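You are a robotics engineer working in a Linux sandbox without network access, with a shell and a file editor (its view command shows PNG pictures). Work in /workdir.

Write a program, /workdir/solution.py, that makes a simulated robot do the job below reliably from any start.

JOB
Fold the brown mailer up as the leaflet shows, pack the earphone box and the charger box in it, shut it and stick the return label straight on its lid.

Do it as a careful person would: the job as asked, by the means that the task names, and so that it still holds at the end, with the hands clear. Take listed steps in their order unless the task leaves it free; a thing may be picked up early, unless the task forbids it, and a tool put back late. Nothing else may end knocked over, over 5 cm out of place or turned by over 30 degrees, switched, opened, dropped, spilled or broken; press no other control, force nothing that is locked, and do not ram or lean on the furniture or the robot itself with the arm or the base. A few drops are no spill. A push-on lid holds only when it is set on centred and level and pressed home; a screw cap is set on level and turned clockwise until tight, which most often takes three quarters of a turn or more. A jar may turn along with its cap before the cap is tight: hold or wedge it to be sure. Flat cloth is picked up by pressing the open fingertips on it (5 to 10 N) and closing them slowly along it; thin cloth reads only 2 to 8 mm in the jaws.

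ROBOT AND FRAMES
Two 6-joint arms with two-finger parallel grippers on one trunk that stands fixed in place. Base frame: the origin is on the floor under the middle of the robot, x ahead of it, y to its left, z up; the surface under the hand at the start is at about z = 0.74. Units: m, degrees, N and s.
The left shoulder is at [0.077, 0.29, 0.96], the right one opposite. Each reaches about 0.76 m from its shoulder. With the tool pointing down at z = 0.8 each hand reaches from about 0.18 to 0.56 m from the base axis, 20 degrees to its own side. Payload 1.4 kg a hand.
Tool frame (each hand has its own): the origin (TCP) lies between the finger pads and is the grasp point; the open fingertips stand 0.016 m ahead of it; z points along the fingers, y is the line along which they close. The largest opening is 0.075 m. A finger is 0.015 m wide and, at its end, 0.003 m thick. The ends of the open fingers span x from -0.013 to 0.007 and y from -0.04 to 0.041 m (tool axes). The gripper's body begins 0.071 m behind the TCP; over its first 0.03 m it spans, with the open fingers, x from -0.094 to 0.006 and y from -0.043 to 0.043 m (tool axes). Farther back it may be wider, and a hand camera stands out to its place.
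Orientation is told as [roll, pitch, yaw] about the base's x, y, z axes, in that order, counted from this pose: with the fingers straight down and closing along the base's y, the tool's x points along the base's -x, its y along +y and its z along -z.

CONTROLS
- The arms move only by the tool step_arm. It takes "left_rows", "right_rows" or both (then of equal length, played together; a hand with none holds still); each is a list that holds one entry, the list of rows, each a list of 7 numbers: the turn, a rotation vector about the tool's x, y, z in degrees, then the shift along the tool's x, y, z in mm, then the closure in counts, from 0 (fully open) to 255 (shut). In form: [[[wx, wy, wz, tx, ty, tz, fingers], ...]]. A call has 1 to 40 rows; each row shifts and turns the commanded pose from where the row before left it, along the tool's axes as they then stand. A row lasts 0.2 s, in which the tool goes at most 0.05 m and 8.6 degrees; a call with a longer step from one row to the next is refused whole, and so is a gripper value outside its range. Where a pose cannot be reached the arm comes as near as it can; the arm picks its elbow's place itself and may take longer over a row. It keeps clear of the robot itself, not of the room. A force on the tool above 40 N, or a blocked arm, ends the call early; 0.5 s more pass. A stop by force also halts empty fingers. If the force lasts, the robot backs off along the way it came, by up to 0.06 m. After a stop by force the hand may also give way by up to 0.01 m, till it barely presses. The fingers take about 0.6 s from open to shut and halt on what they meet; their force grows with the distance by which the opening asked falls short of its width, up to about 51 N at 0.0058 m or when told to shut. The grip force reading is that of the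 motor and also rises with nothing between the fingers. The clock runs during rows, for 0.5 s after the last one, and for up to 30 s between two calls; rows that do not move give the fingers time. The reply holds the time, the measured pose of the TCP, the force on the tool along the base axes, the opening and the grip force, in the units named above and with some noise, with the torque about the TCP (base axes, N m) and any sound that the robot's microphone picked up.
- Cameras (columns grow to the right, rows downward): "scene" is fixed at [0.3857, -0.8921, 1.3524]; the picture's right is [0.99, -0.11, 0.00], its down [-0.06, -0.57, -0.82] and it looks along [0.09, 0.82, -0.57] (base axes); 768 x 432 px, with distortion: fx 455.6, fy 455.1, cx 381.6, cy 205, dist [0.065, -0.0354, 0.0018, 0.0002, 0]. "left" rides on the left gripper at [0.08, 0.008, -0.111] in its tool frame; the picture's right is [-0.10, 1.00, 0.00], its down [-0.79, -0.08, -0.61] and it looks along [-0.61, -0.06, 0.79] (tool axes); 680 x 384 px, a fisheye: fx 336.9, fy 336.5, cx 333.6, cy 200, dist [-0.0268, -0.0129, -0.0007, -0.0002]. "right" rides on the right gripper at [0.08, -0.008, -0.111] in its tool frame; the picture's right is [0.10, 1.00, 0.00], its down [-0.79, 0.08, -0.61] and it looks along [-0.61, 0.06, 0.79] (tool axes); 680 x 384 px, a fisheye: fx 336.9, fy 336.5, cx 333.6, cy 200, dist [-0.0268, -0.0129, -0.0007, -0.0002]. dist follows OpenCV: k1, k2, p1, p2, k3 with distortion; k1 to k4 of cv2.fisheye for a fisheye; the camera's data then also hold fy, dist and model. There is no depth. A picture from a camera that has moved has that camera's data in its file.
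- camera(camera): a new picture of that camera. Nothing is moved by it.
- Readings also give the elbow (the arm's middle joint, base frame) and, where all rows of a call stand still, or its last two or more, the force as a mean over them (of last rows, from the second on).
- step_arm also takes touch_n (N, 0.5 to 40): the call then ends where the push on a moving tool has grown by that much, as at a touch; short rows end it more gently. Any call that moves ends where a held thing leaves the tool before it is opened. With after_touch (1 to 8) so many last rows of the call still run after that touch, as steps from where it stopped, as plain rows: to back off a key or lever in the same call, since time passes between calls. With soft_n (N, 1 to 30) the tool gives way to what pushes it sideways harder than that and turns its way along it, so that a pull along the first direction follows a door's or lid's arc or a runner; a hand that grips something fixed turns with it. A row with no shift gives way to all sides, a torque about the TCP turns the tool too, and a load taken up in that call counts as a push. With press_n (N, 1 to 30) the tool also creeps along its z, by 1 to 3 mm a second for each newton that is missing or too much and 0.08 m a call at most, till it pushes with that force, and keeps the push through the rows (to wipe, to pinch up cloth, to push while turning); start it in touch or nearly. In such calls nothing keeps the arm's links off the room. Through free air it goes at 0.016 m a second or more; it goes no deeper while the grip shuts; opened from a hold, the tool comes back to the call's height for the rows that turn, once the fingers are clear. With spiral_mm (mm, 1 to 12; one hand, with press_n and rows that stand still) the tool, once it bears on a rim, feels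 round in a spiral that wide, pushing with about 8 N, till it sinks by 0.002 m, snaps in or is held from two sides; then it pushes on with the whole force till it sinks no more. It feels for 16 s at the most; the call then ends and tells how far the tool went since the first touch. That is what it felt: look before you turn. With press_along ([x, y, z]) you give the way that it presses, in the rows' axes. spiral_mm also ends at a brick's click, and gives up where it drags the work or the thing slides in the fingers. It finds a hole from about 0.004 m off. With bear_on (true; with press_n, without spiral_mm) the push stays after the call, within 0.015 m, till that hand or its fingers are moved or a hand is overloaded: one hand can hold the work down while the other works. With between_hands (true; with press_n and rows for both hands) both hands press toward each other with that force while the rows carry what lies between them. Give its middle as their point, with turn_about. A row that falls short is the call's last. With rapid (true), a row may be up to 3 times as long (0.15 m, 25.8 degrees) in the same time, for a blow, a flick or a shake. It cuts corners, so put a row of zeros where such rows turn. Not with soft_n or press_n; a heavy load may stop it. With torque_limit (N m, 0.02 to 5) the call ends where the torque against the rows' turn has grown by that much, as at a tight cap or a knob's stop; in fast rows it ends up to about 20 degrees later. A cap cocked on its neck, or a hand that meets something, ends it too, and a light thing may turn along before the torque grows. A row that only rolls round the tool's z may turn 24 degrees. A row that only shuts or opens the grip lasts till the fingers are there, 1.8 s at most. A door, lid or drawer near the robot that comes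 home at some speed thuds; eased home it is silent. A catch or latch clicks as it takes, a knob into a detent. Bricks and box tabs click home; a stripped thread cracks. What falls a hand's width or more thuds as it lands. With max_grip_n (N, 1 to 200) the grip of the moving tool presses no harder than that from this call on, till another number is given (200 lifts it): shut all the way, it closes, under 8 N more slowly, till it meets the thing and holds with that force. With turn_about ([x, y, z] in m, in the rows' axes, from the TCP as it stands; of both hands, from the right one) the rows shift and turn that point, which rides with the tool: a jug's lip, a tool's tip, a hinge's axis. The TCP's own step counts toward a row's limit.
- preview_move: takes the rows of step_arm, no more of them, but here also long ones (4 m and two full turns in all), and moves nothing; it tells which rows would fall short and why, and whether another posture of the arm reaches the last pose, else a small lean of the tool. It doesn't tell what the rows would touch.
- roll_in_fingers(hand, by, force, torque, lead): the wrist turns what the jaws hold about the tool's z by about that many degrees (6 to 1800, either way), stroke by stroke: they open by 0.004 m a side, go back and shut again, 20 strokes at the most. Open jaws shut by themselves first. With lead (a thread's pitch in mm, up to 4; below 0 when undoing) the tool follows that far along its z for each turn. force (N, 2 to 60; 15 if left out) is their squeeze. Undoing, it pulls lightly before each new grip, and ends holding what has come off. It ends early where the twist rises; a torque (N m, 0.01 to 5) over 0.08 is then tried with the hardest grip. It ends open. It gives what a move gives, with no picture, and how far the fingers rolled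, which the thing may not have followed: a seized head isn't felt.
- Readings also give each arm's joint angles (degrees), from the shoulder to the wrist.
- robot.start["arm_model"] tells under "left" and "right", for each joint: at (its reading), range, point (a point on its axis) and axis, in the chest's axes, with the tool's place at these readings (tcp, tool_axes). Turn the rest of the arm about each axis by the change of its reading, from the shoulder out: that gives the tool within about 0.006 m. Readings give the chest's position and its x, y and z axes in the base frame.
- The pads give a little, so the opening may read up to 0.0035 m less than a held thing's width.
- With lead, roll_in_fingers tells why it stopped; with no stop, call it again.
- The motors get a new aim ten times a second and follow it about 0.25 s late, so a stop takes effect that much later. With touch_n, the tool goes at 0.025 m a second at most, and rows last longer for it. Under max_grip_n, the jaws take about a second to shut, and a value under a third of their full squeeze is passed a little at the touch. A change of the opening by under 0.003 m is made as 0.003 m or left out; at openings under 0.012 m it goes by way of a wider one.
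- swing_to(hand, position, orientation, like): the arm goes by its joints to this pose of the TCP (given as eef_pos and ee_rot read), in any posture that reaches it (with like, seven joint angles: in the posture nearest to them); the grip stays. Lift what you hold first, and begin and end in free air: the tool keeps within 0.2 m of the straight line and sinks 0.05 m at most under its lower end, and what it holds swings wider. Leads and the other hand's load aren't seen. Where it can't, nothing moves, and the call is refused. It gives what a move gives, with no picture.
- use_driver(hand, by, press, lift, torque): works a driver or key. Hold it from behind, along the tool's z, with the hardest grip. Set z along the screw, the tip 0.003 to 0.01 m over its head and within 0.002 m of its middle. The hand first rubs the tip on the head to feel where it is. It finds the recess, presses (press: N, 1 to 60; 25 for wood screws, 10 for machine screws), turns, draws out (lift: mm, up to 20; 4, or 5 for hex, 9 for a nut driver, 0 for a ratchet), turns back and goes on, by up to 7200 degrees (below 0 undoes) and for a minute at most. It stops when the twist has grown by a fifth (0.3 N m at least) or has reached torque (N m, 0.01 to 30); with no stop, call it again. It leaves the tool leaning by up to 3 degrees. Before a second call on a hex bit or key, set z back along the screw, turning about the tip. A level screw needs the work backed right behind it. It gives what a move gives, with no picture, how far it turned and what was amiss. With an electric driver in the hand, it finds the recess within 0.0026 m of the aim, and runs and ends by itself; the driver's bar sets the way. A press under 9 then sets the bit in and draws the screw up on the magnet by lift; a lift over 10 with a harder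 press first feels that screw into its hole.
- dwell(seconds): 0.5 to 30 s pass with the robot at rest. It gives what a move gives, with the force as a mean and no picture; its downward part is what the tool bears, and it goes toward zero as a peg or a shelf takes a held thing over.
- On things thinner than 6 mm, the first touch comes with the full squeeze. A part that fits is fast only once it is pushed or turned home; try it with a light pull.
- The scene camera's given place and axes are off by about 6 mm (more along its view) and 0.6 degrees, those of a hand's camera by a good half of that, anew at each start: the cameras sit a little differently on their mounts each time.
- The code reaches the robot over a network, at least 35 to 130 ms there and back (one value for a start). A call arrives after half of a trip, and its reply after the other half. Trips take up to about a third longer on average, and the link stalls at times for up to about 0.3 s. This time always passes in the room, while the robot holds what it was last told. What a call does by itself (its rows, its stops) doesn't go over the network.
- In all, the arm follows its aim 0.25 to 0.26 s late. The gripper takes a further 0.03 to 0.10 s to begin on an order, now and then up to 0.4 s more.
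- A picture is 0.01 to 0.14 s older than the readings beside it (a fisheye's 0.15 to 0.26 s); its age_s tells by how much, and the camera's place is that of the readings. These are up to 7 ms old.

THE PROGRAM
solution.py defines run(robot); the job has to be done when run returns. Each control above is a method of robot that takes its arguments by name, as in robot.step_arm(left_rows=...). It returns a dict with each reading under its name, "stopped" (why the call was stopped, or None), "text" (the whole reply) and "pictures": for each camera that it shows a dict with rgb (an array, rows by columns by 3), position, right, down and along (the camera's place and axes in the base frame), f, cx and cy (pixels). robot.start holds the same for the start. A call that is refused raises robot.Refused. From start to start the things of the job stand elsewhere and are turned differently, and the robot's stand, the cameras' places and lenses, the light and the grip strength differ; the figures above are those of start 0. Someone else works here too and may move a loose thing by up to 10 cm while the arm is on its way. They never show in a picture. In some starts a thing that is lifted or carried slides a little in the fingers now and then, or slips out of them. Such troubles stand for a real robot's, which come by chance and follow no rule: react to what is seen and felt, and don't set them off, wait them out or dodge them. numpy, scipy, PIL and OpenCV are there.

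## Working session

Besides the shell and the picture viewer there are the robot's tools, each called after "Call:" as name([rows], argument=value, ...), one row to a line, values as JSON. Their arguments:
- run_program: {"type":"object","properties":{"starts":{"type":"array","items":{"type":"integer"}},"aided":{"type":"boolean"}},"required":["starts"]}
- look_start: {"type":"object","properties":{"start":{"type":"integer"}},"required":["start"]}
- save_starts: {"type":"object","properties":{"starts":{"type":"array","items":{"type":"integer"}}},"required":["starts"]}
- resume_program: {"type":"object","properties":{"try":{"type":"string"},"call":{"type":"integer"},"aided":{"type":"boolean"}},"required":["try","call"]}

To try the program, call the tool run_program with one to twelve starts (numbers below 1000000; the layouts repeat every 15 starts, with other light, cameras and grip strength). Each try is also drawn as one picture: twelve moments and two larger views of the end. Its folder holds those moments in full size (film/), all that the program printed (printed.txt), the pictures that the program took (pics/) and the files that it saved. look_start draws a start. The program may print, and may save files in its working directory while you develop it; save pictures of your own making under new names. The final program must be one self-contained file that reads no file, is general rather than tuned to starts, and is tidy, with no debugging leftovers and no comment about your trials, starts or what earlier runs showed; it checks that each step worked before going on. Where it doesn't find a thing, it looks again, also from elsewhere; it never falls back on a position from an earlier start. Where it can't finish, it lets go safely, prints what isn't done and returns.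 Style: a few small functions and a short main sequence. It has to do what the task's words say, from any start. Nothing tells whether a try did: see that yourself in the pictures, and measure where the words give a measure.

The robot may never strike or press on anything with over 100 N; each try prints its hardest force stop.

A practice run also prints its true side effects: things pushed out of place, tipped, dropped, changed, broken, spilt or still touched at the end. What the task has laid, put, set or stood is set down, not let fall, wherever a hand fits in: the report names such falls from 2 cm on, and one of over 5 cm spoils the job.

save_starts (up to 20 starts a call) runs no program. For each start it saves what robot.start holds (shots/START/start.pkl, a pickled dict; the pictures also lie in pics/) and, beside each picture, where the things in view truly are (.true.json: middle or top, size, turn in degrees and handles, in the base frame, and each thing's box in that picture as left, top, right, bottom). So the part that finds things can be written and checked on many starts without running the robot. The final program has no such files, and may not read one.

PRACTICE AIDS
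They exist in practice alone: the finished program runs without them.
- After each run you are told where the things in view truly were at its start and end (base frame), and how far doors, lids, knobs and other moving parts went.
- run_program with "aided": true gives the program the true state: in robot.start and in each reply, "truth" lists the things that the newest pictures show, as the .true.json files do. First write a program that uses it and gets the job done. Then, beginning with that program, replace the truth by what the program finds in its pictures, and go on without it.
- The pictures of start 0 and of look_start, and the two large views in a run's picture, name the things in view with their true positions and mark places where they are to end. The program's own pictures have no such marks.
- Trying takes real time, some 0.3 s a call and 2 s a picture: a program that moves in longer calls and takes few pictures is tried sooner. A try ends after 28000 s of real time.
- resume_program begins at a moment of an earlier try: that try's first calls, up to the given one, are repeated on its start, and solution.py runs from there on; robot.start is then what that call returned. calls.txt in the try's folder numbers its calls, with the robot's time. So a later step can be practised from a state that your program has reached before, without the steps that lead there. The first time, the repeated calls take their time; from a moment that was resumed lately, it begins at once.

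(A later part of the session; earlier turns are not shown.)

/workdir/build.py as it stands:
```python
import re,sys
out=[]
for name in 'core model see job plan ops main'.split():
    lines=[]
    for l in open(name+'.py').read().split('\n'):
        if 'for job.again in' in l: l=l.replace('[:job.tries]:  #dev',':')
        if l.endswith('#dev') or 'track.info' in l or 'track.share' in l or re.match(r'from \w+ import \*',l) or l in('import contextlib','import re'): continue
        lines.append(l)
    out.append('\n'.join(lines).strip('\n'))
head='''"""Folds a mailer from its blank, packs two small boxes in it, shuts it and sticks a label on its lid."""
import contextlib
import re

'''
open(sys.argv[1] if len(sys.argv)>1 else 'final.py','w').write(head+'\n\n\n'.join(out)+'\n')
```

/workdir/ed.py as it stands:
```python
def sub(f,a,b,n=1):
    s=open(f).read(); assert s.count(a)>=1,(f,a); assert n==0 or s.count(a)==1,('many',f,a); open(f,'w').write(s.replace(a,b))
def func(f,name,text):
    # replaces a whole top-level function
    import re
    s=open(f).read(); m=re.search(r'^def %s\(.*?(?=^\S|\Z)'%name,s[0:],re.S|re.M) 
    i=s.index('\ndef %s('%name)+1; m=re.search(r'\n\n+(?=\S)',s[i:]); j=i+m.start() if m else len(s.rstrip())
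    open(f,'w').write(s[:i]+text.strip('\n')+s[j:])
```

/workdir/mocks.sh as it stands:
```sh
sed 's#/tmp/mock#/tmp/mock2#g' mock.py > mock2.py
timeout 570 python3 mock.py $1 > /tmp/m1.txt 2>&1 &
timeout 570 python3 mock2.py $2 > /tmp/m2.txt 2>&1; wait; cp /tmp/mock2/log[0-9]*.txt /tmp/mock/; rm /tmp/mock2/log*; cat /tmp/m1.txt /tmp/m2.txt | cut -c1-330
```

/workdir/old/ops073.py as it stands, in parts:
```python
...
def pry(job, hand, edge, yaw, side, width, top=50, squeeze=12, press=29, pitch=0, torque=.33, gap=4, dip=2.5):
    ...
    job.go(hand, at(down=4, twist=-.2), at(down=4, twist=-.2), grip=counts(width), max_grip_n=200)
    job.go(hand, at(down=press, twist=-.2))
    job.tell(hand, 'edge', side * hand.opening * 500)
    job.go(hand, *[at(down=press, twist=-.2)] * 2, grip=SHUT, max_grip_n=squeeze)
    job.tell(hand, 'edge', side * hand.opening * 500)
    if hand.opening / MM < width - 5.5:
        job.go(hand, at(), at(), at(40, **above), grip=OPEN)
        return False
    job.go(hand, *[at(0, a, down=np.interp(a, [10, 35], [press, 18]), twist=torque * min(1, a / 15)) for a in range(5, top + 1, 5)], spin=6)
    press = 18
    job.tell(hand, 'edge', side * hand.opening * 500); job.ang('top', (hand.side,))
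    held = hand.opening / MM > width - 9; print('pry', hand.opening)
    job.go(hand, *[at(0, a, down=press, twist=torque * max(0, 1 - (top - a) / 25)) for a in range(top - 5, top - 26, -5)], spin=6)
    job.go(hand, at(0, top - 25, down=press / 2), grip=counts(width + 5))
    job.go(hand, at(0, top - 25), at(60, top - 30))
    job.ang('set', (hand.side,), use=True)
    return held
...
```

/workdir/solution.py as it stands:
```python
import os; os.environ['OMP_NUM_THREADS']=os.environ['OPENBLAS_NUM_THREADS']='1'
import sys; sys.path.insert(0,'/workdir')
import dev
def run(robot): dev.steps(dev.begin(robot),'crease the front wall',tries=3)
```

```bash
cd /workdir && sed -n 520,772p ops.py
```

```text
def fold_flap(job):
    holder, hand = job.hands
    if strayed(job):
        bring_round(job)
    hold_lid(job, holder)
    come_beside(job, hand, 20, 200, {})
    job.go(hand, on_flap(hand, -25, out=70), on_flap(hand, -25), on_flap(hand, -5), max_grip_n=200)
    job.insist(hand, [on_flap(hand, a, np.interp(a, [0, 20], [1, 5])) for a in (5, 15, 25, 40, 55, 70, 85, 100, 113, 125, 134)], holder)
    job.ang('flap', ('right',))  #dev
    job.relax()
    job.move({hand: [on_flap(hand, a, f, out) for a, f, out in ((125, 2, 0), (110, 1, 0), (90, 0, 0), (65, 0, 0), (65, 0, 60))], holder: [holder.stay()]})
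    job.sight(hand, fork(hand, 170, 30, 150), loose={'lid': 3, 'flap': (66, 40, 10)})
    require(job.angles['flap'] > 48, 'the flap does not stay folded')


def on_wing(hand, angle, load=0., up=0):
    u, n = arc(angle)
    x, forward = 42 * u - 3 * n
    y, yaw = 56.5 - forward + np.interp(angle, [30, 90], [4, 0]), np.interp(angle, [-5, 25], [78, 90])
    return fork(hand, 86 + x, y, 116 + up, (load * n[0], -load * n[1], 0), yaw=yaw)


def fold_wing(job, hand, holder):
    """Sweeps a wing round and pinches it flat on the lid, so that it stands square when it has sprung back."""
    job.go(hand, on_wing(hand, -25, up=65), on_wing(hand, -25), on_wing(hand, -5), grip=counts(55), max_grip_n=200)
    job.insist(hand, [on_wing(hand, a, np.interp(a, [0, 20], [1, 4])) for a in (5, 15, 30, 45, 60, 75, 90, 105, 120, 132, 132)], holder)
    job.go(hand, *[fork(hand, 57, 36, 116, (-2, 2, 0), 30)] * 2, grip=counts(30))
    job.relax()
    hand.grip = SHUT
    job.move({hand: [fork(hand, 57, 53, 116, opening=6)] * 4, holder: [holder.stay()]})
    job.tell(hand, 'flat'); job.ang('flat', (hand.side,))  #dev
    require(4 < hand.opening / MM < 8, f'the {hand.side} wing is not folded flat')
    job.angles[hand.side + ' wing'] = 172


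def fold_wings(job):
    left, right = job.hands
    hold_lid(job, left)
    come_beside(job, right, 30, 150, {'flap': 6})
    fold_wing(job, right, left)
    job.go(left, fork(left, 58, 36, 116, opening=40), fork(left, 150, 36, 125, opening=40), grip=counts(40))
    come_beside(job, left, 30, 150, {})
    fold_wing(job, left, right)
    for hand in (right, left):
        job.go(hand, *[fork(hand, 57, 36, 116, opening=30)] * 2, grip=counts(30), max_grip_n=200)
        job.go(hand, *[on_wing(hand, a) for a in (132, 120, 105, 90, 75)], fork(hand, 140, 15, 125), grip=counts(55), speed=12)
        job.angles[hand.side + ' wing'] = 100


def on_corner(hand, lid, flap, spare=0, down=0, up=0):
    """The waypoint and the opening of a hand with one fingertip on the flap and one on the lid's back, or spare mm short of it."""
    (u, n), (v, m), roll = arc(lid), arc(lid + flap), max(-8, lid + flap / 2 - 90)
    front = 110 * u + 34 * v - 1.5 * m
    opening = (front @ n + 1.5) / np.cos(np.radians(roll - lid)) + spare
    return hand.at(8, 56.5 - front[1], 68.5 + front[0] + up, 90, 20, finger=-opening / 2, push=(0, 0, -down), roll=roll), opening


def on_top(hand, lid, down=0, roll=0, opening=60):
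    """The waypoint of the rear fingertip on the lid."""
    u, n = arc(lid)
    up, forward = 77 * u - 1.5 * n
    return hand.at(8, 56.5 - forward, 68.5 + up, 90, 20, finger=opening / 2, push=(0, 0, -down), roll=roll)


def lead_flap(job):
    """Pushes the flap down on the wings, and tips the lid over with both between the fingers till the flap is behind the front wall."""
    watcher, hand = job.hands
    job.sight(hand, hand.at(*VANTAGE), loose={'lid': 3, 'flap': 4}, grip=counts(50))
    job.go(hand, hand.at(150, 20, 200, 90, 50), hand.at(100, 20, 230, 90, 40), hand.at(30, 50, 240, 90, 20), max_grip_n=200)
    job.look(hand, {'lid': 3, 'flap': 3})
    start, rest = job.angles['lid'], job.angles['flap']

    def press(lid, flap, **how):
        lid = max(start, lid)
        return on_corner(hand, lid, flap, 50 - on_corner(hand, lid, flap)[1], **how)[0]

    def tip_over(lids):
        for lid in lids:
            waypoint, opening = on_corner(hand, max(start, lid), 115, down=np.interp(lid, [14, 45], [6, 3.5]))
            job.go(hand, waypoint, waypoint, grip=counts(opening))
            job.tell(hand, 'corner %.0f' % lid, -opening / 2); job.ang('', ('left',))  #dev

    job.go(hand, *[press(0, rest, up=up) for up in (35, 10, 3)])
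    job.go(hand, *[press(a, b, down=f) for a, b, f in ((0, rest, .5), (3, 80, 2.5), (5, 92, 4), (6, 102, 5), (7, 110, 6), (7, 110, 6))], speed=8)
    tip_over((8, 17, 26, 36, 46))
    job.angles.update(lid=max(start, 46), flap=112)
    require(job.watch(watcher, {'lid': 8, 'flap': 8}) and job.angles['flap'] > 104, 'the flap is not held in')
    tip_over(np.array([54, 61, 68]) + np.clip(46 - job.angles['lid'], -5, 12))
    job.go(hand, on_top(hand, 70, 4, 22, 44), grip=counts(44))
    job.go(hand, on_top(hand, 72, 4, 8, 52), grip=counts(52))
    job.angles.update(lid=72, flap=100)


def shut_lid(job):
    """Leads the flap in and presses the lid home."""
    watcher, hand = job.hands
    job.angles['flap'] = min(job.angles['flap'], 72)
    job.sight(watcher, watcher.at(*VANTAGE), loose={'lid': (0, 20, 40, 60, 80) if job.again else 3, 'flap': 4}, grip=OPEN)
    if job.angles['lid'] < 62:
        lead_flap(job)
    else:
        job.sight(hand, hand.at(150, 20, 180, 90, 40), loose={'lid': 3}, grip=counts(60))
        job.go(hand, *[raised(on_top(hand, job.angles['lid']), up) for up in (60, 20, 5)])
    job.ang('pushed', ('left',))  #dev
    job.go(hand, *[on_top(hand, lid, down) for lid, down in ((76, 4), (82, 5), (87, 7), (90, 10), (90, 14), (90, 14))], grip=counts(60), speed=12)
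    job.tell(hand, 'home', 30)  #dev
    home = hand.tip(30)[2] < 74
    let_go(job, hand)
    job.angles.update({'flap': 88, 'left wing': 90, 'right wing': 90})
    job.sight(hand, hand.at(170, 0, 150, 80, 40), loose={'lid': (91, 72, 54, 36)})
    job.ang('shut', ('left',))  #dev
    require(home and job.angles['lid'] > 78, 'the lid does not stay shut')
    job.angles['lid'] = 91


# ---------------------------------------------------------------- the label
PEELING = ((-32, 85), (-36, 100), (-40, 120), (-45, 145), (-60, 175))
LAYING = ((-20, 130), (-22, 115), (-26, 100), (-30, 85), (-30, 78), (-30, 78))
TOUCH = ((76, 0), (73, 0), (70, 0), (70, 1), (70, 2), (70, 3.5))
RELEASE = ((0, -19, 10, [(79, 0)] * 2), (-3, -19, 18, [(78, 0), *TOUCH]), *((-8, -29 + opening / 3, opening, [(70, 4)] * 2) for opening in (32, 45, 52)))
DABS = ((-14, 7), (14, 7), (14, 21), (-14, 21), (-14, 35), (14, 35), (14, -7), (-14, -7), (-14, -21), (14, -21), (14, -35), (-14, -35))


def on_label(grasp, place, pitch, y, z, down=0, opening=0):
    """The waypoint of a pinch on the label's near end; with an opening, that of the finger on its printed face.

    The grasp is the hand, the side on which its camera lies, and its slant in the plane of the label."""
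    hand, side, slant = grasp
    return hand.at(6 * side, y, z, 90 * side, slant * side, -pitch * side, side * opening / 2, (0, 0, -down), box=place)


def label_spot(hand):
    return hand.box @ pose(p=(.02, .002, 0))


def label_grasp(job):
    """The grasp and the pitch that best reach both the label and the lid."""
    def cost(option):
        (hand, _, slant), pitch = grasp, _ = option
        taking = np.array([on_label(grasp, job.site.things['label'], pitch, *p)[0] for p in ((-70, 140), (-55, 75), (-29, 75), *PEELING)])
        laying = np.array([on_label(grasp, label_spot(hand), *p)[0] for p in ((45, -20, 185), (45, -30, 78), (-8, -30, 70), (-8, -13, 110))])
        points = spread(taking, hand_points(30))
        clear = np.minimum(job.site.clearance(points, feeder=False), outside(job.box, points, *STANDING[0]))
        return lack(hand.room(taking), 14) + lack(hand.room(laying), 14) + lack(clear.ravel(), 15) + abs(pitch - 55) + slant

    grasps = [(hand, side, slant) for hand in job.hands[::-1] for side in (1, -1) for slant in (0, 12, 24)]
    best = min([(grasp, pitch) for grasp in grasps for pitch in (35, 45, 55, 65)], key=cost); job.note('label grasp', best[0][0].side, best[0][1:], best[1], 'cost %.0f' % cost(best) ** .5)  #dev
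    return min([(grasp, pitch) for grasp in grasps for pitch in (35, 45, 55, 65)], key=cost)


def take_label(job):
    """Pinches the label's free end and peels it off the feeder."""
    def at(y, z):
        return on_label(job.grasp, job.site.things['label'], pitch, y, z)

    job.grasp, pitch = label_grasp(job)
    hand = job.grasp[0]
    job.move({h: [raised(h.stay(), 50), h.home() if h is hand else h.home(.47)] for h in job.hands}, **FAST)
    job.go(hand, at(-90, 200), at(-70, 140), grip=counts(30), max_grip_n=200, **FAST)
    if find_again(job, hand, 'label') is None:
        job.go(hand, raised(hand.stay(), 60), hand.home(), **FAST)
        search(job, 'label')
        raise Failed('the label has moved')
    job.go(hand, at(-62, 85), at(-55, 75), speed=15)
    job.insist(hand, [at(y, 75) for y in (-55, -55, -42, -29, -29)], speed=8)
    job.tell(hand, 'at label'); job.note(apply(inv(job.site.things['label']) @ hand.now, (0, 0, .016)) / MM)  #dev
    job.go(hand, *[at(-29, 75)] * 4, grip=SHUT, max_grip_n=15)
    job.relax()
    job.go(hand, *[at(y, z) for y, z in PEELING], speed=8)
    require(find_again(job, hand, 'label') is None, 'the label has stayed on the feeder')


def stick_label(job):
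    """Lays the label on the lid, and pins it with one finger while the other lets go of its glue."""
    def at(*how):
        return on_label(job.grasp, label_spot(hand), *how)

    hand = job.grasp[0]
    if job.again and find_stuck(job, hand)[0] > .4:
        return
    job.go(hand, at(45, -20, 185), grip=SHUT, speed=20)
    job.sight(hand, at(45, -20, 150))
    job.go(hand, *[at(45, y, z) for y, z in LAYING], speed=8)
    job.go(hand, *[at(*how) for how in ((25, -26, 79), (10, -23, 80), (3, -22, 80))], speed=8, spin=4)
    job.tell(hand, 'pinned'); job.ang('pinned', (hand.side,)); job.note(job.whereis('label'), job.where())  #dev
    for pitch, y, opening, lowering in RELEASE:
        with contextlib.suppress(Stopped):
            job.go(hand, *[at(pitch, y, z, down, opening) for z, down in lowering], grip=counts(opening), max_grip_n=200)
        job.tell(hand, 'release')  #dev
    job.go(hand, *[at(-8, -13, z, 0, 52) for z in (70, 110)], speed=15)


def find_stuck(job, hand):
    """The score and the pose of the label on the lid."""
    job.sight(hand, hand.lifted(150), hand.at(90, 0, 150, 90, 20), grip=OPEN)
    picture, middle = job.view(hand), hand.box[:2, 3]
    score, seen = find({**picture, 'pose': pose(p=(0, 0, 6 * MM)) @ picture['pose']}, 'stuck label', (middle - .08, middle + .08))
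    job.note('stuck %.2f' % score, (inv(hand.box) @ seen)[:2, 3] / MM, '%.1f' % heading(inv(hand.box) @ seen), job.whereis('label'), job.where())  #dev
    return score, inv(hand.box) @ seen


def smooth_label(job):
    """Presses the label down all over, from its middle to its ends, and sees that it lies flat and straight."""
    def at(x, y, z, down=0):
        return hand.at(x0 + x, np.clip(y0 + y, -46, 46), z, 90, 15, push=(0, 0, -down))

    hand = job.right
    job.go(job.left, job.left.lifted(150), job.left.home(), **FAST)
    score, seen = find_stuck(job, hand)
    require(score > .4, 'the label is not on the lid')
    x0, y0 = seen[:2, 3] / MM
    job.go(hand, *[at(*DABS[0], z) for z in (120, 95, 82)], grip=SHUT, max_grip_n=200)
    for spot in DABS:
        with contextlib.suppress(Stopped):
            job.go(hand, at(*spot, 77), *[at(*spot, z, down) for z, down in (*TOUCH, (70, 5.5), (70, 7), (70, 3), (72, 0), (77, 0))])
    score, seen = find_stuck(job, hand)
    job.go(hand, hand.home(), **FAST)
    require(score > .7 and abs(wrap(heading(seen), 180)) < 8, 'the label does not lie flat and straight')


# ---------------------------------------------------------------- laying the work out
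BEARING = np.r_[rectangle(186, 113), [(-205, 37, 0), (-205, -37, 0), (150, 37, 0), (150, -37, 0), (111, 56, 0)]] * MM
CLOSING = on_table(.385, -.06, -98)
SIDE_SPOTS = np.array([(side * x, y, 0) for side in (-1, 1) for x, y in ((215, -10), (190, -10), (155, -30))]) * MM
FLAT_SPOTS = np.array([(0, y, 0) for y in (-90, 0, 90, 180, 265)]
                      + [(side * x, y, 0) for side in (-1, 1) for x, y in ((190, 0), (125, 0), (60, 180), (60, -90))]) * MM


def wall_work(job):
    """The main waypoints, hand by hand, of folding the front wall and the back wall."""
    left, right = job.hands
    return ([(left, [on_side(left, 90), on_side(left, 3)])]
            + [(right, [prying(right, wall, 45, beyond=6), prying(right, wall, down=14), prying(right, wall, 0, 48)]) for wall in PRIES]
            + [(right, [on_wall(right, wall, 16, out=25 if wall == 'back' else 10, pitch=28)] + [on_wall(right, wall, a) for a in (50, 90, 120, 150)])
               for wall in PRIES])


def ear_work(job):
    """The main waypoints of turning the ears in."""
    return ([(hand, [on_side(hand, 90), on_side(hand, 3)]) for hand in job.hands]
            + [(hand, behind_ear(hand, end)[1:2] + [on_ear(hand, end, a) for a, *_ in EARS[end][1::2]]) for hand in job.hands for end in EARS])


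def side_work(job, *hands):
    """The main waypoints of folding these hands' side walls."""
    left, right = job.hands
    on_back = right, [on_front(right, 93), on_lid(right, 84), tilted(right, on_lid(right, 84), 4, 45)]
    return ([on_back if left in hands else (left, [astride(left, 32, 9, down=8)])]
            + [(hand, [rising(hand, 9, 11, out=35), rising(hand, 9, 11), rising(hand, 42, 18), rising(hand, 90, 18, opening=64),
                       astride(hand, 55, 64, 45), astride(hand, 20, 20), astride(hand, 20, 9, down=11)]) for hand in hands])


def closing_work(job):
```

```bash
cd /workdir && python3 build.py && python3 /tmp/lint.py; python3 build.py solution.py; cmp final.py solution.py; wc -l solution.py; head -30 solution.py; grep -n "#" solution.py | grep -v "# ------" | head; grep -n "open(\|import\|job.note\|job.tell\|job.ang(" solution.py; sed -n '/^def grip_wall/,/^def on_wall/p' solution.py
```

```text
unused top ['run']
unused methods Failed []
unused methods Stopped []
unused methods Lost []
unused methods Arm []
unused methods Site []
unused methods Hand []
unused methods Job []
unused attrs set()
undefined []
long []
big [(24, 'drag'), (25, 'lead_flap'), (25, 'park'), (27, 'calibrate'), (28, 'look'), (28, 'slide'), (35, 'track'), (40, 'move')]
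2063 solution.py
"""Folds a mailer from its blank, packs two small boxes in it, shuts it and sticks a label on its lid."""
import contextlib
import re

import cv2
import numpy as np
from scipy.optimize import least_squares
from scipy.spatial import cKDTree
from scipy.spatial.transform import Rotation

TABLE = 0.74
CARD = 0.003
MM = 0.001
DOWN = np.diag([-1.0, 1.0, -1.0])
FRICTION = np.radians([.25, .68, .55, .35, .42, .36])
STIFFNESS = np.array([80, 80, 80, 10, 10, 10.])
EFFORT = np.array([4, 5, 4, 2, 2, 1.2]) / STIFFNESS
SAG = np.radians([0, .05, .22, .45, .1, .1])
STRAIGHT = np.radians(28)
NATURAL = np.array([[0, -1, 0], [-1, 0, 0], [0, 0, -1.]])
GIVE = .096
OPEN, SHUT = 0, 255


class Failed(Exception):
    pass


class Stopped(Failed):
    pass
313:# Its frame: X to the right, Y from the front wall to the lid, Z up from the table; lengths in mm.
2:import contextlib
3:import re
5:import cv2
6:import numpy as np
7:from scipy.optimize import least_squares
8:from scipy.spatial import cKDTree
9:from scipy.spatial.transform import Rotation
def grip_wall(job, wall, beyond, inward):
    """Stands the fingers astride a flat wall, shares the push between them and grips; gives the hand's dip and its push."""
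    def at(z=0, **how):
        return prying(hand, wall, z, -dip, **how)

    hand, (_, side, width, press, _, dip) = job.right, PRIES[wall]
    job.sight(hand, at(105, beyond=beyond), at(45, beyond=beyond), grip=OPEN)
    job.go(hand, at(12, beyond=beyond))
    job.look(hand, reaches=(8, 5, 4, 4))
    while press > 17 and hand.room(hand.bent(*at(down=press, twist=-.2, inward=inward))) < -4:
        press -= 2
    job.go(hand, *[at(z, down=f, twist=t, beyond=beyond) for z, f, t in ((8, 0, 0), (5, 0, 0), (2, 0, 0), (0, 2, -.07), (0, 4, -.2))])
    job.go(hand, *[at(down=4, twist=-.2, inward=.7 * inward)] * 2, grip=counts(width), max_grip_n=200)
    for _ in range(4):
        job.go(hand, *[at(down=press, twist=-.2, inward=inward)] * 2)
        on_edge = side * hand.box[:3, 0] @ hand.torque / (press * width * MM / 2) + .4 - inward / 40
        if abs(on_edge) < .35:
            break
        dip -= .4 * on_edge
    job.go(hand, hand.stay(), hand.stay(), grip=SHUT, max_grip_n=min(12, .6 * press + inward / 4))
    return dip, press


def is_up(job, wall):
    job.sight(job.right, job.right.at(130, 0, 110, 70, 20), loose={wall: (16, 2, 45, 80) if job.again else (16, 2)})
    return job.angles[wall] > 9


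def pry(job, wall):
    """Grips a flat wall between its crease and its edge and tips the hand over, till the wall stays clear of the table."""
    def at(z=0, angle=0, **how):
        return prying(hand, wall, z, angle - dip, **how)

    hand, (_, _, width, _, beyond, _) = job.right, PRIES[wall]
    hold(job, job.left)
    if job.again and is_up(job, wall):
        return
    for inward in (5, 6, 4) if wall == 'front' else (0, 3, 5):
        dip, press = grip_wall(job, wall, beyond, inward)
        light = min(press, 18)
        if hand.opening < .0575:
            beyond += 2.5 if hand.opening < .05 else -2.5
            job.go(hand, at(), at(), at(40), grip=OPEN)
            continue
        job.go(hand, *[at(0, a, down=np.interp(a, [10, 35], [press, light]), twist=.33 * min(1, a / 15), inward=np.interp(a, [20, 45], [inward, 0]))
                       for a in range(5, 51, 5)], spin=6)
        job.go(hand, *[at(0, a, down=light, twist=.33 * (a - 28) / 25) for a in range(48, 27, -5)], spin=6)
        job.go(hand, at(0, 28, down=9), grip=counts(width + 5))
        job.go(hand, at(0, 28), at(60, 23))
        if is_up(job, wall):
            return
    raise Failed(f'the {wall} wall does not come up')


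def on_wall(hand, wall, angle, load=0., out=0., down=0, pitch=16):
```

```bash
cd /workdir && cat > /tmp/e.py <<'E'
from ed import *
sub('ops.py',"max_grip_n=min(12, .6 * press + inward / 4))","max_grip_n=12)")
sub('ops.py',"        light = min(press, 18)\n","")
sub('ops.py',"[press, light]","[press, 18]")
sub('ops.py',"down=light,","down=18,")
sub('ops.py','''    """Grips a flat wall between its crease and its edge and tips the hand over, till the wall stays clear of the table."""''',
'''    """Grips a flat wall between its crease and its edge and tips the hand over, till the wall stays clear of the table.

    A push toward the base gives the finger at the edge more hold, and keeps the other from sliding."""''')
E
PYTHONPATH=. python3 /tmp/e.py; python3 build.py && python3 /tmp/lint.py | tail -4; python3 build.py solution.py; cp solution.py old/solution_092.py; cp ops.py old/v091/; timeout 500 sh mocks.sh "13" "0" 2>&1 | tail -8
```

```text
unused attrs set()
undefined []
long []
big [(24, 'pry'), (25, 'lead_flap'), (25, 'park'), (27, 'calibrate'), (28, 'look'), (28, 'slide'), (35, 'track'), (40, 'move')]
13 t 627 calls 490 real 46 
0 t 651 calls 509 real 46 
```

Call:
run_program(starts=[1030,1031,1039,1042,1047,1048,1049,1050,1051,1052,1053,1055])

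```text
start 1030: the program ran to its end; ended at 811 s after 530 calls; force stops 0; side effects: none; picture: runs/092_start1030/film.png
truly, at the start (base frame, m): brown mailer middle [0.415, -0.157, 0.741], turned -68.0 degrees; earphone box middle [0.439, 0.178, 0.749], turned 146.0 degrees; brown mailer inside top [0.419, -0.155, 0.743], turned -68.0 degrees; charger box middle [0.324, 0.158, 0.75], turned -137.0 degrees; return label middle [0.598, 0.109, 0.815], turned -95.0 degrees; brown mailer left inner wall middle [0.341, 0.029, 0.741], turned to 0.0 degrees (shut 90.0, open 0.0); brown mailer left wall top middle [0.354, -0.005, 0.741], turned to 0.0 degrees (shut 90.0, open 0.0); brown mailer front wall middle [0.332, -0.19, 0.741], turned to 0.0 degrees (shut 90.0, open 0.0); brown mailer left front ear middle [0.29, -0.083, 0.741], turned to -0.0 degrees (shut 90.0, open 0.0); brown mailer left outer wall middle [0.368, -0.039, 0.741], turned to -0.0 degrees (shut 90.0, open 0.0); brown mailer left back ear middle [0.455, -0.017, 0.741], turned to 0.0 degrees (shut 90.0, open 0.0); brown mailer right front ear middle [0.375, -0.297, 0.741], turned to -0.0 degrees (shut 90.0, open 0.0); brown mailer left lid wing middle [0.541, 0.008, 0.741], turned to 0.0 degrees (shut 90.0, open 0.0); label feeder middle [0.638, 0.106, 0.777], turned -95.0 degrees; brown mailer right outer wall middle [0.462, -0.275, 0.741], turned to -0.0 degrees (shut 90.0, open 0.0); brown mailer back wall middle [0.499, -0.124, 0.741], turned to -0.0 degrees (shut 90.0, open 0.0)
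truly, at the end (base frame, m): brown mailer middle [0.407, -0.078, 0.741], turned -104.0 degrees; return label middle [0.405, -0.099, 0.808], turned -103.0 degrees; brown mailer right wall top middle [0.385, -0.165, 0.809], turned to 81.9 degrees (shut 90.0, open 0.0); brown mailer right outer wall middle [0.384, -0.169, 0.775], turned to 89.6 degrees (shut 90.0, open 0.0); brown mailer right lid wing middle [0.39, -0.152, 0.782], turned to 103.0 degrees (shut 90.0, open 0.0); brown mailer lid middle [0.408, -0.078, 0.806], turned to 91.4 degrees (shut 90.0, open 0.0); brown mailer front wall middle [0.352, -0.064, 0.775], turned to 89.4 degrees (shut 90.0, open 0.0); brown mailer tuck flap middle [0.355, -0.065, 0.774], turned to 88.2 degrees (shut 90.0, open 0.0); brown mailer back wall middle [0.461, -0.091, 0.775], turned to 91.0 degrees (shut 90.0, open 0.0); brown mailer left wall top middle [0.429, 0.01, 0.809], turned to 81.8 degrees (shut 90.0, open 0.0); green day flag middle [0.632, 0.393, 0.77], turned -90.0 degrees; brown mailer left outer wall middle [0.43, 0.013, 0.775], turned to 89.6 degrees (shut 90.0, open 0.0); orange day flag middle [0.632, 0.455, 0.77], turned -90.0 degrees; brown mailer left inner wall middle [0.428, 0.006, 0.777], turned to 97.6 degrees (shut 90.0, open 0.0); brown mailer left lid wing middle [0.428, -0.002, 0.782], turned to 99.1 degrees (shut 90.0, open 0.0); purple day flag middle [0.632, 0.517, 0.77], turned -90.0 degrees
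truly, parts that move: brown mailer left inner wall turns from 90 (shut) to 0 (open) degrees: 0 at the start, 0 to 109.7 on the way, 97.6 at the end; brown mailer left wall top turns from 90 (shut) to 0 (open) degrees: 0 at the start, -0.5 to 99.2 on the way, 81.8 at the end; brown mailer front wall turns from 90 (shut) to 0 (open) degrees: 0 at the start, 0 to 158.4 on the way, 89.4 at the end; brown mailer left front ear turns from 90 (shut) to 0 (open) degrees: -0 at the start, -58.8 to 165.6 on the way, 89.5 at the end; brown mailer left outer wall turns from 90 (shut) to 0 (open) degrees: -0 at the start, -0.2 to 90.4 on the way, 89.6 at the end; brown mailer left back ear turns from 90 (shut) to 0 (open) degrees: 0 at the start, -19.2 to 172 on the way, 89.5 at the end; brown mailer right front ear turns from 90 (shut) to 0 (open) degrees: -0 at the start, -58.8 to 172 on the way, 89.5 at the end; brown mailer left lid wing turns from 90 (shut) to 0 (open) degrees: 0 at the start, -1.4 to 172 on the way, 99.1 at the end

start 1031: the program ran to its end; ended at 806 s after 527 calls; force stops 0; side effects: none; picture: runs/092_start1031/film.png
truly, at the start (base frame, m): brown mailer middle [0.47, -0.292, 0.741], turned -104.0 degrees; earphone box middle [0.393, -0.038, 0.749], turned 127.0 degrees; brown mailer inside top [0.474, -0.293, 0.743], turned -104.0 degrees; charger box middle [0.489, 0.068, 0.75], turned -168.0 degrees; return label middle [0.656, -0.058, 0.815], turned -83.0 degrees; brown mailer front wall middle [0.383, -0.271, 0.741], turned to 0.0 degrees (shut 90.0, open 0.0); brown mailer right front ear middle [0.356, -0.383, 0.741], turned to -0.0 degrees (shut 90.0, open 0.0); brown mailer right outer wall middle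 [0.44, -0.416, 0.741], turned to -0.0 degrees (shut 90.0, open 0.0); brown mailer right wall top middle [0.431, -0.451, 0.741], turned to 0.0 degrees (shut 90.0, open 0.0); brown mailer left front ear middle [0.411, -0.159, 0.741], turned to -0.0 degrees (shut 90.0, open 0.0); brown mailer right inner wall middle [0.422, -0.487, 0.741], turned to 0.0 degrees (shut 90.0, open 0.0); brown mailer left outer wall middle [0.5, -0.169, 0.741], turned to -0.0 degrees (shut 90.0, open 0.0); brown mailer back wall middle [0.558, -0.314, 0.741], turned to -0.0 degrees (shut 90.0, open 0.0); brown mailer right back ear middle [0.529, -0.425, 0.741], turned to 0.0 degrees (shut 90.0, open 0.0); brown mailer left wall top middle [0.509, -0.133, 0.741], turned to 0.0 degrees (shut 90.0, open 0.0); brown mailer left back ear middle [0.584, -0.202, 0.741], turned to 0.0 degrees (shut 90.0, open 0.0)
truly, at the end (base frame, m): brown mailer middle [0.403, -0.083, 0.741], turned -104.0 degrees; earphone box middle [0.4, -0.108, 0.752], turned 166.0 degrees; return label middle [0.399, -0.101, 0.808], turned -103.0 degrees; brown mailer right wall top middle [0.382, -0.17, 0.809], turned to 80.5 degrees (shut 90.0, open 0.0); brown mailer right outer wall middle [0.381, -0.173, 0.775], turned to 89.7 degrees (shut 90.0, open 0.0); brown mailer right inner wall middle [0.383, -0.167, 0.777], turned to 98.8 degrees (shut 90.0, open 0.0); brown mailer right lid wing middle [0.387, -0.157, 0.782], turned to 103.2 degrees (shut 90.0, open 0.0); brown mailer lid middle [0.404, -0.083, 0.806], turned to 91.5 degrees (shut 90.0, open 0.0); brown mailer front wall middle [0.348, -0.069, 0.775], turned to 89.4 degrees (shut 90.0, open 0.0); brown mailer tuck flap middle [0.351, -0.07, 0.774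], turned to 88.1 degrees (shut 90.0, open 0.0); brown mailer back wall middle [0.458, -0.096, 0.775], turned to 90.9 degrees (shut 90.0, open 0.0); brown mailer left wall top middle [0.425, 0.005, 0.809], turned to 81.1 degrees (shut 90.0, open 0.0); brown mailer left outer wall middle [0.426, 0.008, 0.775], turned to 89.7 degrees (shut 90.0, open 0.0); brown mailer left inner wall middle [0.424, 0.001, 0.777], turned to 98.3 degrees (shut 90.0, open 0.0); brown mailer left lid wing middle [0.423, -0.007, 0.782], turned to 99.2 degrees (shut 90.0, open 0.0); orange day flag middle [0.682, 0.305, 0.77], turned -90.0 degrees
truly, parts that move: brown mailer front wall turns from 90 (shut) to 0 (open) degrees: 0 at the start, -0.1 to 162.1 on the way, 89.4 at the end; brown mailer right front ear turns from 90 (shut) to 0 (open) degrees: -0 at the start, -71.5 to 172 on the way, 89.5 at the end; brown mailer right outer wall turns from 90 (shut) to 0 (open) degrees: -0 at the start, -0.1 to 90.4 on the way, 89.7 at the end; brown mailer right wall top turns from 90 (shut) to 0 (open) degrees: 0 at the start, -0.3 to 99.2 on the way, 80.5 at the end; brown mailer left front ear turns from 90 (shut) to 0 (open) degrees: -0 at the start, -71.5 to 161.8 on the way, 89.5 at the end; brown mailer right inner wall turns from 90 (shut) to 0 (open) degrees: 0 at the start, 0 to 111.1 on the way, 98.8 at the end; brown mailer left outer wall turns from 90 (shut) to 0 (open) degrees: -0 at the start, -0.3 to 90.4 on the way, 89.7 at the end; brown mailer back wall turns from 90 (shut) to 0 (open) degrees: -0 at the start, -0 to 145.9 on the way, 90.9 at the end

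start 1039: the program ran to its end; ended at 792 s after 508 calls; force stops 0; side effects: none; picture: runs/092_start1039/film.png
truly, at the start (base frame, m): brown mailer middle [0.382, -0.039, 0.741], turned -83.0 degrees; earphone box middle [0.483, 0.298, 0.749], turned 139.0 degrees; brown mailer inside top [0.386, -0.039, 0.743], turned -83.0 degrees; charger box middle [0.584, 0.175, 0.75], turned -110.0 degrees; return label middle [0.659, 0.264, 0.815], turned -93.0 degrees; brown mailer front wall middle [0.293, -0.05, 0.741], turned to -0.0 degrees (shut 90.0, open 0.0); brown mailer right front ear middle [0.307, -0.164, 0.741], turned to -0.0 degrees (shut 90.0, open 0.0); brown mailer left inner wall middle [0.359, 0.16, 0.741], turned to 0.0 degrees (shut 90.0, open 0.0); brown mailer left front ear middle [0.28, 0.065, 0.741], turned to -0.0 degrees (shut 90.0, open 0.0); brown mailer left wall top middle [0.363, 0.124, 0.741], turned to 0.0 degrees (shut 90.0, open 0.0); brown mailer left outer wall middle [0.367, 0.087, 0.741], turned to -0.0 degrees (shut 90.0, open 0.0); brown mailer right outer wall middle [0.396, -0.165, 0.741], turned to -0.0 degrees (shut 90.0, open 0.0); brown mailer right wall top middle [0.4, -0.202, 0.741], turned to 0.0 degrees (shut 90.0, open 0.0); brown mailer back wall middle [0.471, -0.029, 0.741], turned to -0.0 degrees (shut 90.0, open 0.0); brown mailer left back ear middle [0.457, 0.085, 0.741], turned to 0.0 degrees (shut 90.0, open 0.0); brown mailer right inner wall middle [0.405, -0.238, 0.741], turned to 0.0 degrees (shut 90.0, open 0.0)
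truly, at the end (base frame, m): brown mailer middle [0.409, -0.075, 0.741], turned -101.0 degrees; return label middle [0.408, -0.1, 0.808], turned -101.0 degrees; brown mailer right wall top middle [0.391, -0.163, 0.809], turned to 81.5 degrees (shut 90.0, open 0.0); brown mailer right outer wall middle [0.391, -0.166, 0.775], turned to 89.6 degrees (shut 90.0, open 0.0); brown mailer right inner wall middle [0.392, -0.159, 0.777], turned to 97.8 degrees (shut 90.0, open 0.0); brown mailer right lid wing middle [0.395, -0.15, 0.782], turned to 103.1 degrees (shut 90.0, open 0.0); brown mailer lid middle [0.41, -0.075, 0.806], turned to 91.5 degrees (shut 90.0, open 0.0); brown mailer front wall middle [0.353, -0.063, 0.775], turned to 89.4 degrees (shut 90.0, open 0.0); brown mailer tuck flap middle [0.356, -0.064, 0.774], turned to 88.2 degrees (shut 90.0, open 0.0); brown mailer back wall middle [0.464, -0.086, 0.775], turned to 91.0 degrees (shut 90.0, open 0.0); brown mailer left wall top middle [0.427, 0.014, 0.809], turned to 81.0 degrees (shut 90.0, open 0.0); brown mailer left front ear middle [0.396, 0.02, 0.774], turned to 89.5 degrees (shut 90.0, open 0.0); brown mailer left outer wall middle [0.428, 0.017, 0.775], turned to 89.7 degrees (shut 90.0, open 0.0); brown mailer left inner wall middle [0.426, 0.01, 0.777], turned to 98.3 degrees (shut 90.0, open 0.0); brown mailer left lid wing middle [0.426, 0.001, 0.782], turned to 99.6 degrees (shut 90.0, open 0.0); green day flag middle [0.682, 0.443, 0.77], turned -90.0 degrees
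truly, parts that move: brown mailer front wall turns from 90 (shut) to 0 (open) degrees: -0 at the start, -0.1 to 161.1 on the way, 89.4 at the end; brown mailer right front ear turns from 90 (shut) to 0 (open) degrees: -0 at the start, -66.7 to 172 on the way, 89.5 at the end; brown mailer left inner wall turns from 90 (shut) to 0 (open) degrees: 0 at the start, 0 to 110.4 on the way, 98.3 at the end; brown mailer left front ear turns from 90 (shut) to 0 (open) degrees: -0 at the start, -66.7 to 169.8 on the way, 89.5 at the end; brown mailer left wall top turns from 90 (shut) to 0 (open) degrees: 0 at the start, -0.5 to 99 on the way, 81 at the end; brown mailer left outer wall turns from 90 (shut) to 0 (open) degrees: -0 at the start, -0.6 to 90.4 on the way, 89.7 at the end; brown mailer right outer wall turns from 90 (shut) to 0 (open) degrees: -0 at the start, -0.1 to 90.4 on the way, 89.6 at the end; brown mailer right wall top turns from 90 (shut) to 0 (open) degrees: 0 at the start, 0 to 99.2 on the way, 81.5 at the end

start 1042: the program ran to its end; ended at 777 s after 509 calls; force stops 0; side effects: none; picture: runs/092_start1042/film.png
truly, at the start (base frame, m): brown mailer middle [0.441, -0.231, 0.741], turned -48.0 degrees; earphone box middle [0.361, 0.089, 0.749], turned -93.0 degrees; brown mailer inside top [0.444, -0.228, 0.743], turned -48.0 degrees; charger box middle [0.452, 0.084, 0.75], turned 148.0 degrees; return label middle [0.624, 0.099, 0.815], turned -120.0 degrees; brown mailer left front ear middle [0.298, -0.204, 0.741], turned to -0.0 degrees (shut 90.0, open 0.0); brown mailer left outer wall middle [0.356, -0.136, 0.741], turned to -0.0 degrees (shut 90.0, open 0.0); brown mailer left wall top middle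 [0.331, -0.109, 0.741], turned to -0.0 degrees (shut 90.0, open 0.0); brown mailer front wall middle [0.374, -0.291, 0.741], turned to 0.0 degrees (shut 90.0, open 0.0); brown mailer left inner wall middle [0.307, -0.082, 0.741], turned to 0.0 degrees (shut 90.0, open 0.0); brown mailer left back ear middle [0.43, -0.086, 0.741], turned to 0.0 degrees (shut 90.0, open 0.0); brown mailer back wall middle [0.508, -0.17, 0.741], turned to -0.0 degrees (shut 90.0, open 0.0); brown mailer right front ear middle [0.451, -0.376, 0.741], turned to -0.0 degrees (shut 90.0, open 0.0); brown mailer right outer wall middle [0.525, -0.325, 0.741], turned to -0.0 degrees (shut 90.0, open 0.0); brown mailer left lid wing middle [0.502, -0.032, 0.741], turned to 0.0 degrees (shut 90.0, open 0.0); brown mailer lid middle [0.573, -0.112, 0.741], turned to -0.0 degrees (shut 90.0, open 0.0)
truly, at the end (base frame, m): brown mailer middle [0.409, -0.083, 0.741], turned -101.0 degrees; return label middle [0.409, -0.108, 0.808], turned -101.0 degrees; brown mailer right wall top middle [0.392, -0.171, 0.809], turned to 80.6 degrees (shut 90.0, open 0.0); brown mailer right outer wall middle [0.391, -0.175, 0.775], turned to 89.7 degrees (shut 90.0, open 0.0); brown mailer right inner wall middle [0.392, -0.168, 0.777], turned to 98.7 degrees (shut 90.0, open 0.0); brown mailer lid middle [0.41, -0.083, 0.806], turned to 91.5 degrees (shut 90.0, open 0.0); brown mailer front wall middle [0.354, -0.072, 0.775], turned to 89.4 degrees (shut 90.0, open 0.0); brown mailer tuck flap middle [0.357, -0.072, 0.774], turned to 88.1 degrees (shut 90.0, open 0.0); brown mailer back wall middle [0.464, -0.094, 0.775], turned to 90.9 degrees (shut 90.0, open 0.0); brown mailer left wall top middle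 [0.427, 0.006, 0.809], turned to 81.5 degrees (shut 90.0, open 0.0); brown mailer left front ear middle [0.396, 0.012, 0.774], turned to 89.5 degrees (shut 90.0, open 0.0); brown mailer left outer wall middle [0.428, 0.009, 0.775], turned to 89.6 degrees (shut 90.0, open 0.0); brown mailer left inner wall middle [0.426, 0.002, 0.777], turned to 97.8 degrees (shut 90.0, open 0.0); brown mailer left lid wing middle [0.426, -0.007, 0.782], turned to 99.4 degrees (shut 90.0, open 0.0); orange day flag middle [0.682, 0.355, 0.77], turned -90.0 degrees; green day flag middle [0.682, 0.293, 0.77], turned -90.0 degrees
truly, parts that move: brown mailer left front ear turns from 90 (shut) to 0 (open) degrees: -0 at the start, -61.6 to 164.9 on the way, 89.5 at the end; brown mailer left outer wall turns from 90 (shut) to 0 (open) degrees: -0 at the start, -1.1 to 90.4 on the way, 89.6 at the end; brown mailer left wall top turns from 90 (shut) to 0 (open) degrees: -0 at the start, -0.6 to 99.2 on the way, 81.5 at the end; brown mailer front wall turns from 90 (shut) to 0 (open) degrees: 0 at the start, -0.2 to 159.4 on the way, 89.4 at the end; brown mailer left inner wall turns from 90 (shut) to 0 (open) degrees: 0 at the start, 0 to 105.7 on the way, 97.8 at the end; brown mailer left back ear turns from 90 (shut) to 0 (open) degrees: 0 at the start, -19.6 to 172 on the way, 89.5 at the end; brown mailer back wall turns from 90 (shut) to 0 (open) degrees: -0 at the start, -0.1 to 146.3 on the way, 90.9 at the end; brown mailer right front ear turns from 90 (shut) to 0 (open) degrees: -0 at the start, -61.6 to 171.9 on the way, 89.5 at the end

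start 1047: the program ran to its end; ended at 904 s after 590 calls; force stops 0; side effects: none; picture: runs/092_start1047/film.png
truly, at the start (base frame, m): brown mailer middle [0.357, -0.269, 0.741], turned -105.0 degrees; earphone box middle [0.309, 0.036, 0.749], turned -179.0 degrees; brown mailer inside top [0.361, -0.27, 0.743], turned -105.0 degrees; charger box middle [0.291, 0.173, 0.75], turned 126.0 degrees; return label middle [0.413, 0.158, 0.815], turned -84.0 degrees; brown mailer left front ear middle [0.301, -0.135, 0.741], turned to -0.0 degrees (shut 90.0, open 0.0); brown mailer left inner wall middle [0.409, -0.076, 0.741], turned to 0.0 degrees (shut 90.0, open 0.0); brown mailer front wall middle [0.27, -0.246, 0.741], turned to 0.0 degrees (shut 90.0, open 0.0); brown mailer left outer wall middle [0.39, -0.147, 0.741], turned to -0.0 degrees (shut 90.0, open 0.0); brown mailer left wall top middle [0.399, -0.111, 0.741], turned to 0.0 degrees (shut 90.0, open 0.0); label feeder middle [0.453, 0.162, 0.777], turned -84.0 degrees; brown mailer left back ear middle [0.472, -0.181, 0.741], turned to 0.0 degrees (shut 90.0, open 0.0); brown mailer right front ear middle [0.241, -0.358, 0.741], turned to -0.0 degrees (shut 90.0, open 0.0); brown mailer back wall middle [0.444, -0.293, 0.741], turned to -0.0 degrees (shut 90.0, open 0.0); brown mailer right outer wall middle [0.324, -0.392, 0.741], turned to -0.0 degrees (shut 90.0, open 0.0); brown mailer right wall top middle [0.314, -0.428, 0.741], turned to -0.0 degrees (shut 90.0, open 0.0)
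truly, at the end (base frame, m): brown mailer middle [0.383, -0.081, 0.741], turned -103.0 degrees; earphone box middle [0.378, -0.109, 0.752], turned 166.0 degrees; return label middle [0.373, -0.104, 0.808], turned -102.0 degrees; brown mailer right wall top middle [0.364, -0.169, 0.809], turned to 80.9 degrees (shut 90.0, open 0.0); brown mailer right outer wall middle [0.363, -0.172, 0.775], turned to 89.7 degrees (shut 90.0, open 0.0); brown mailer right inner wall middle [0.364, -0.165, 0.777], turned to 98.4 degrees (shut 90.0, open 0.0); brown mailer right lid wing middle [0.368, -0.155, 0.782], turned to 103.1 degrees (shut 90.0, open 0.0); label feeder middle [0.453, 0.162, 0.777], turned -84.0 degrees; brown mailer lid middle [0.384, -0.081, 0.806], turned to 91.4 degrees (shut 90.0, open 0.0); green day flag middle [0.582, 0.343, 0.77], turned -90.0 degrees; brown mailer front wall middle [0.328, -0.068, 0.775], turned to 89.4 degrees (shut 90.0, open 0.0); brown mailer tuck flap middle [0.331, -0.069, 0.774], turned to 88.2 degrees (shut 90.0, open 0.0); brown mailer back wall middle [0.438, -0.093, 0.775], turned to 91.0 degrees (shut 90.0, open 0.0); orange day flag middle [0.582, 0.405, 0.77], turned -90.0 degrees; purple day flag middle [0.582, 0.467, 0.77], turned -90.0 degrees; brown mailer left wall top middle [0.403, 0.007, 0.809], turned to 81.3 degrees (shut 90.0, open 0.0)
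truly, parts that move: brown mailer left front ear turns from 90 (shut) to 0 (open) degrees: -0 at the start, -53.7 to 167.8 on the way, 89.5 at the end; brown mailer left inner wall turns from 90 (shut) to 0 (open) degrees: 0 at the start, 0 to 111.6 on the way, 98.1 at the end; brown mailer front wall turns from 90 (shut) to 0 (open) degrees: 0 at the start, 0 to 156.8 on the way, 89.4 at the end; brown mailer left outer wall turns from 90 (shut) to 0 (open) degrees: -0 at the start, -0.6 to 90.4 on the way, 89.7 at the end; brown mailer left wall top turns from 90 (shut) to 0 (open) degrees: 0 at the start, -0.5 to 99.5 on the way, 81.3 at the end; brown mailer left back ear turns from 90 (shut) to 0 (open) degrees: 0 at the start, -19.1 to 171.8 on the way, 89.5 at the end; brown mailer right front ear turns from 90 (shut) to 0 (open) degrees: -0 at the start, -53.7 to 171.9 on the way, 89.5 at the end; brown mailer back wall turns from 90 (shut) to 0 (open) degrees: -0 at the start, -0 to 146.2 on the way, 91 at the end

start 1048: the program ran to its end; ended at 891 s after 573 calls; force stops 0; side effects: none; picture: runs/092_start1048/film.png
truly, at the start (base frame, m): brown mailer middle [0.267, -0.1, 0.741], turned -60.0 degrees; earphone box middle [0.33, 0.166, 0.749], turned 152.0 degrees; brown mailer inside top [0.27, -0.098, 0.743], turned -60.0 degrees; charger box middle [0.275, 0.266, 0.75], turned 148.0 degrees; return label middle [0.49, 0.195, 0.815], turned -73.0 degrees; brown mailer back wall middle [0.345, -0.055, 0.741], turned to -0.0 degrees (shut 90.0, open 0.0); brown mailer left outer wall middle [0.204, 0.011, 0.741], turned to -0.0 degrees (shut 90.0, open 0.0); brown mailer left back ear middle [0.287, 0.044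, 0.741], turned to 0.0 degrees (shut 90.0, open 0.0); label feeder middle [0.529, 0.207, 0.777], turned -73.0 degrees; brown mailer left wall top middle [0.186, 0.043, 0.741], turned to 0.0 degrees (shut 90.0, open 0.0); brown mailer front wall middle [0.189, -0.144, 0.741], turned to 0.0 degrees (shut 90.0, open 0.0); brown mailer left front ear middle [0.133, -0.043, 0.741], turned to -0.0 degrees (shut 90.0, open 0.0); brown mailer left lid wing middle [0.369, 0.081, 0.741], turned to 0.0 degrees (shut 90.0, open 0.0); brown mailer lid middle [0.422, -0.012, 0.741], turned to -0.0 degrees (shut 90.0, open 0.0); brown mailer left inner wall middle [0.168, 0.074, 0.741], turned to 0.0 degrees (shut 90.0, open 0.0); brown mailer right back ear middle [0.401, -0.156, 0.741], turned to 0.0 degrees (shut 90.0, open 0.0)
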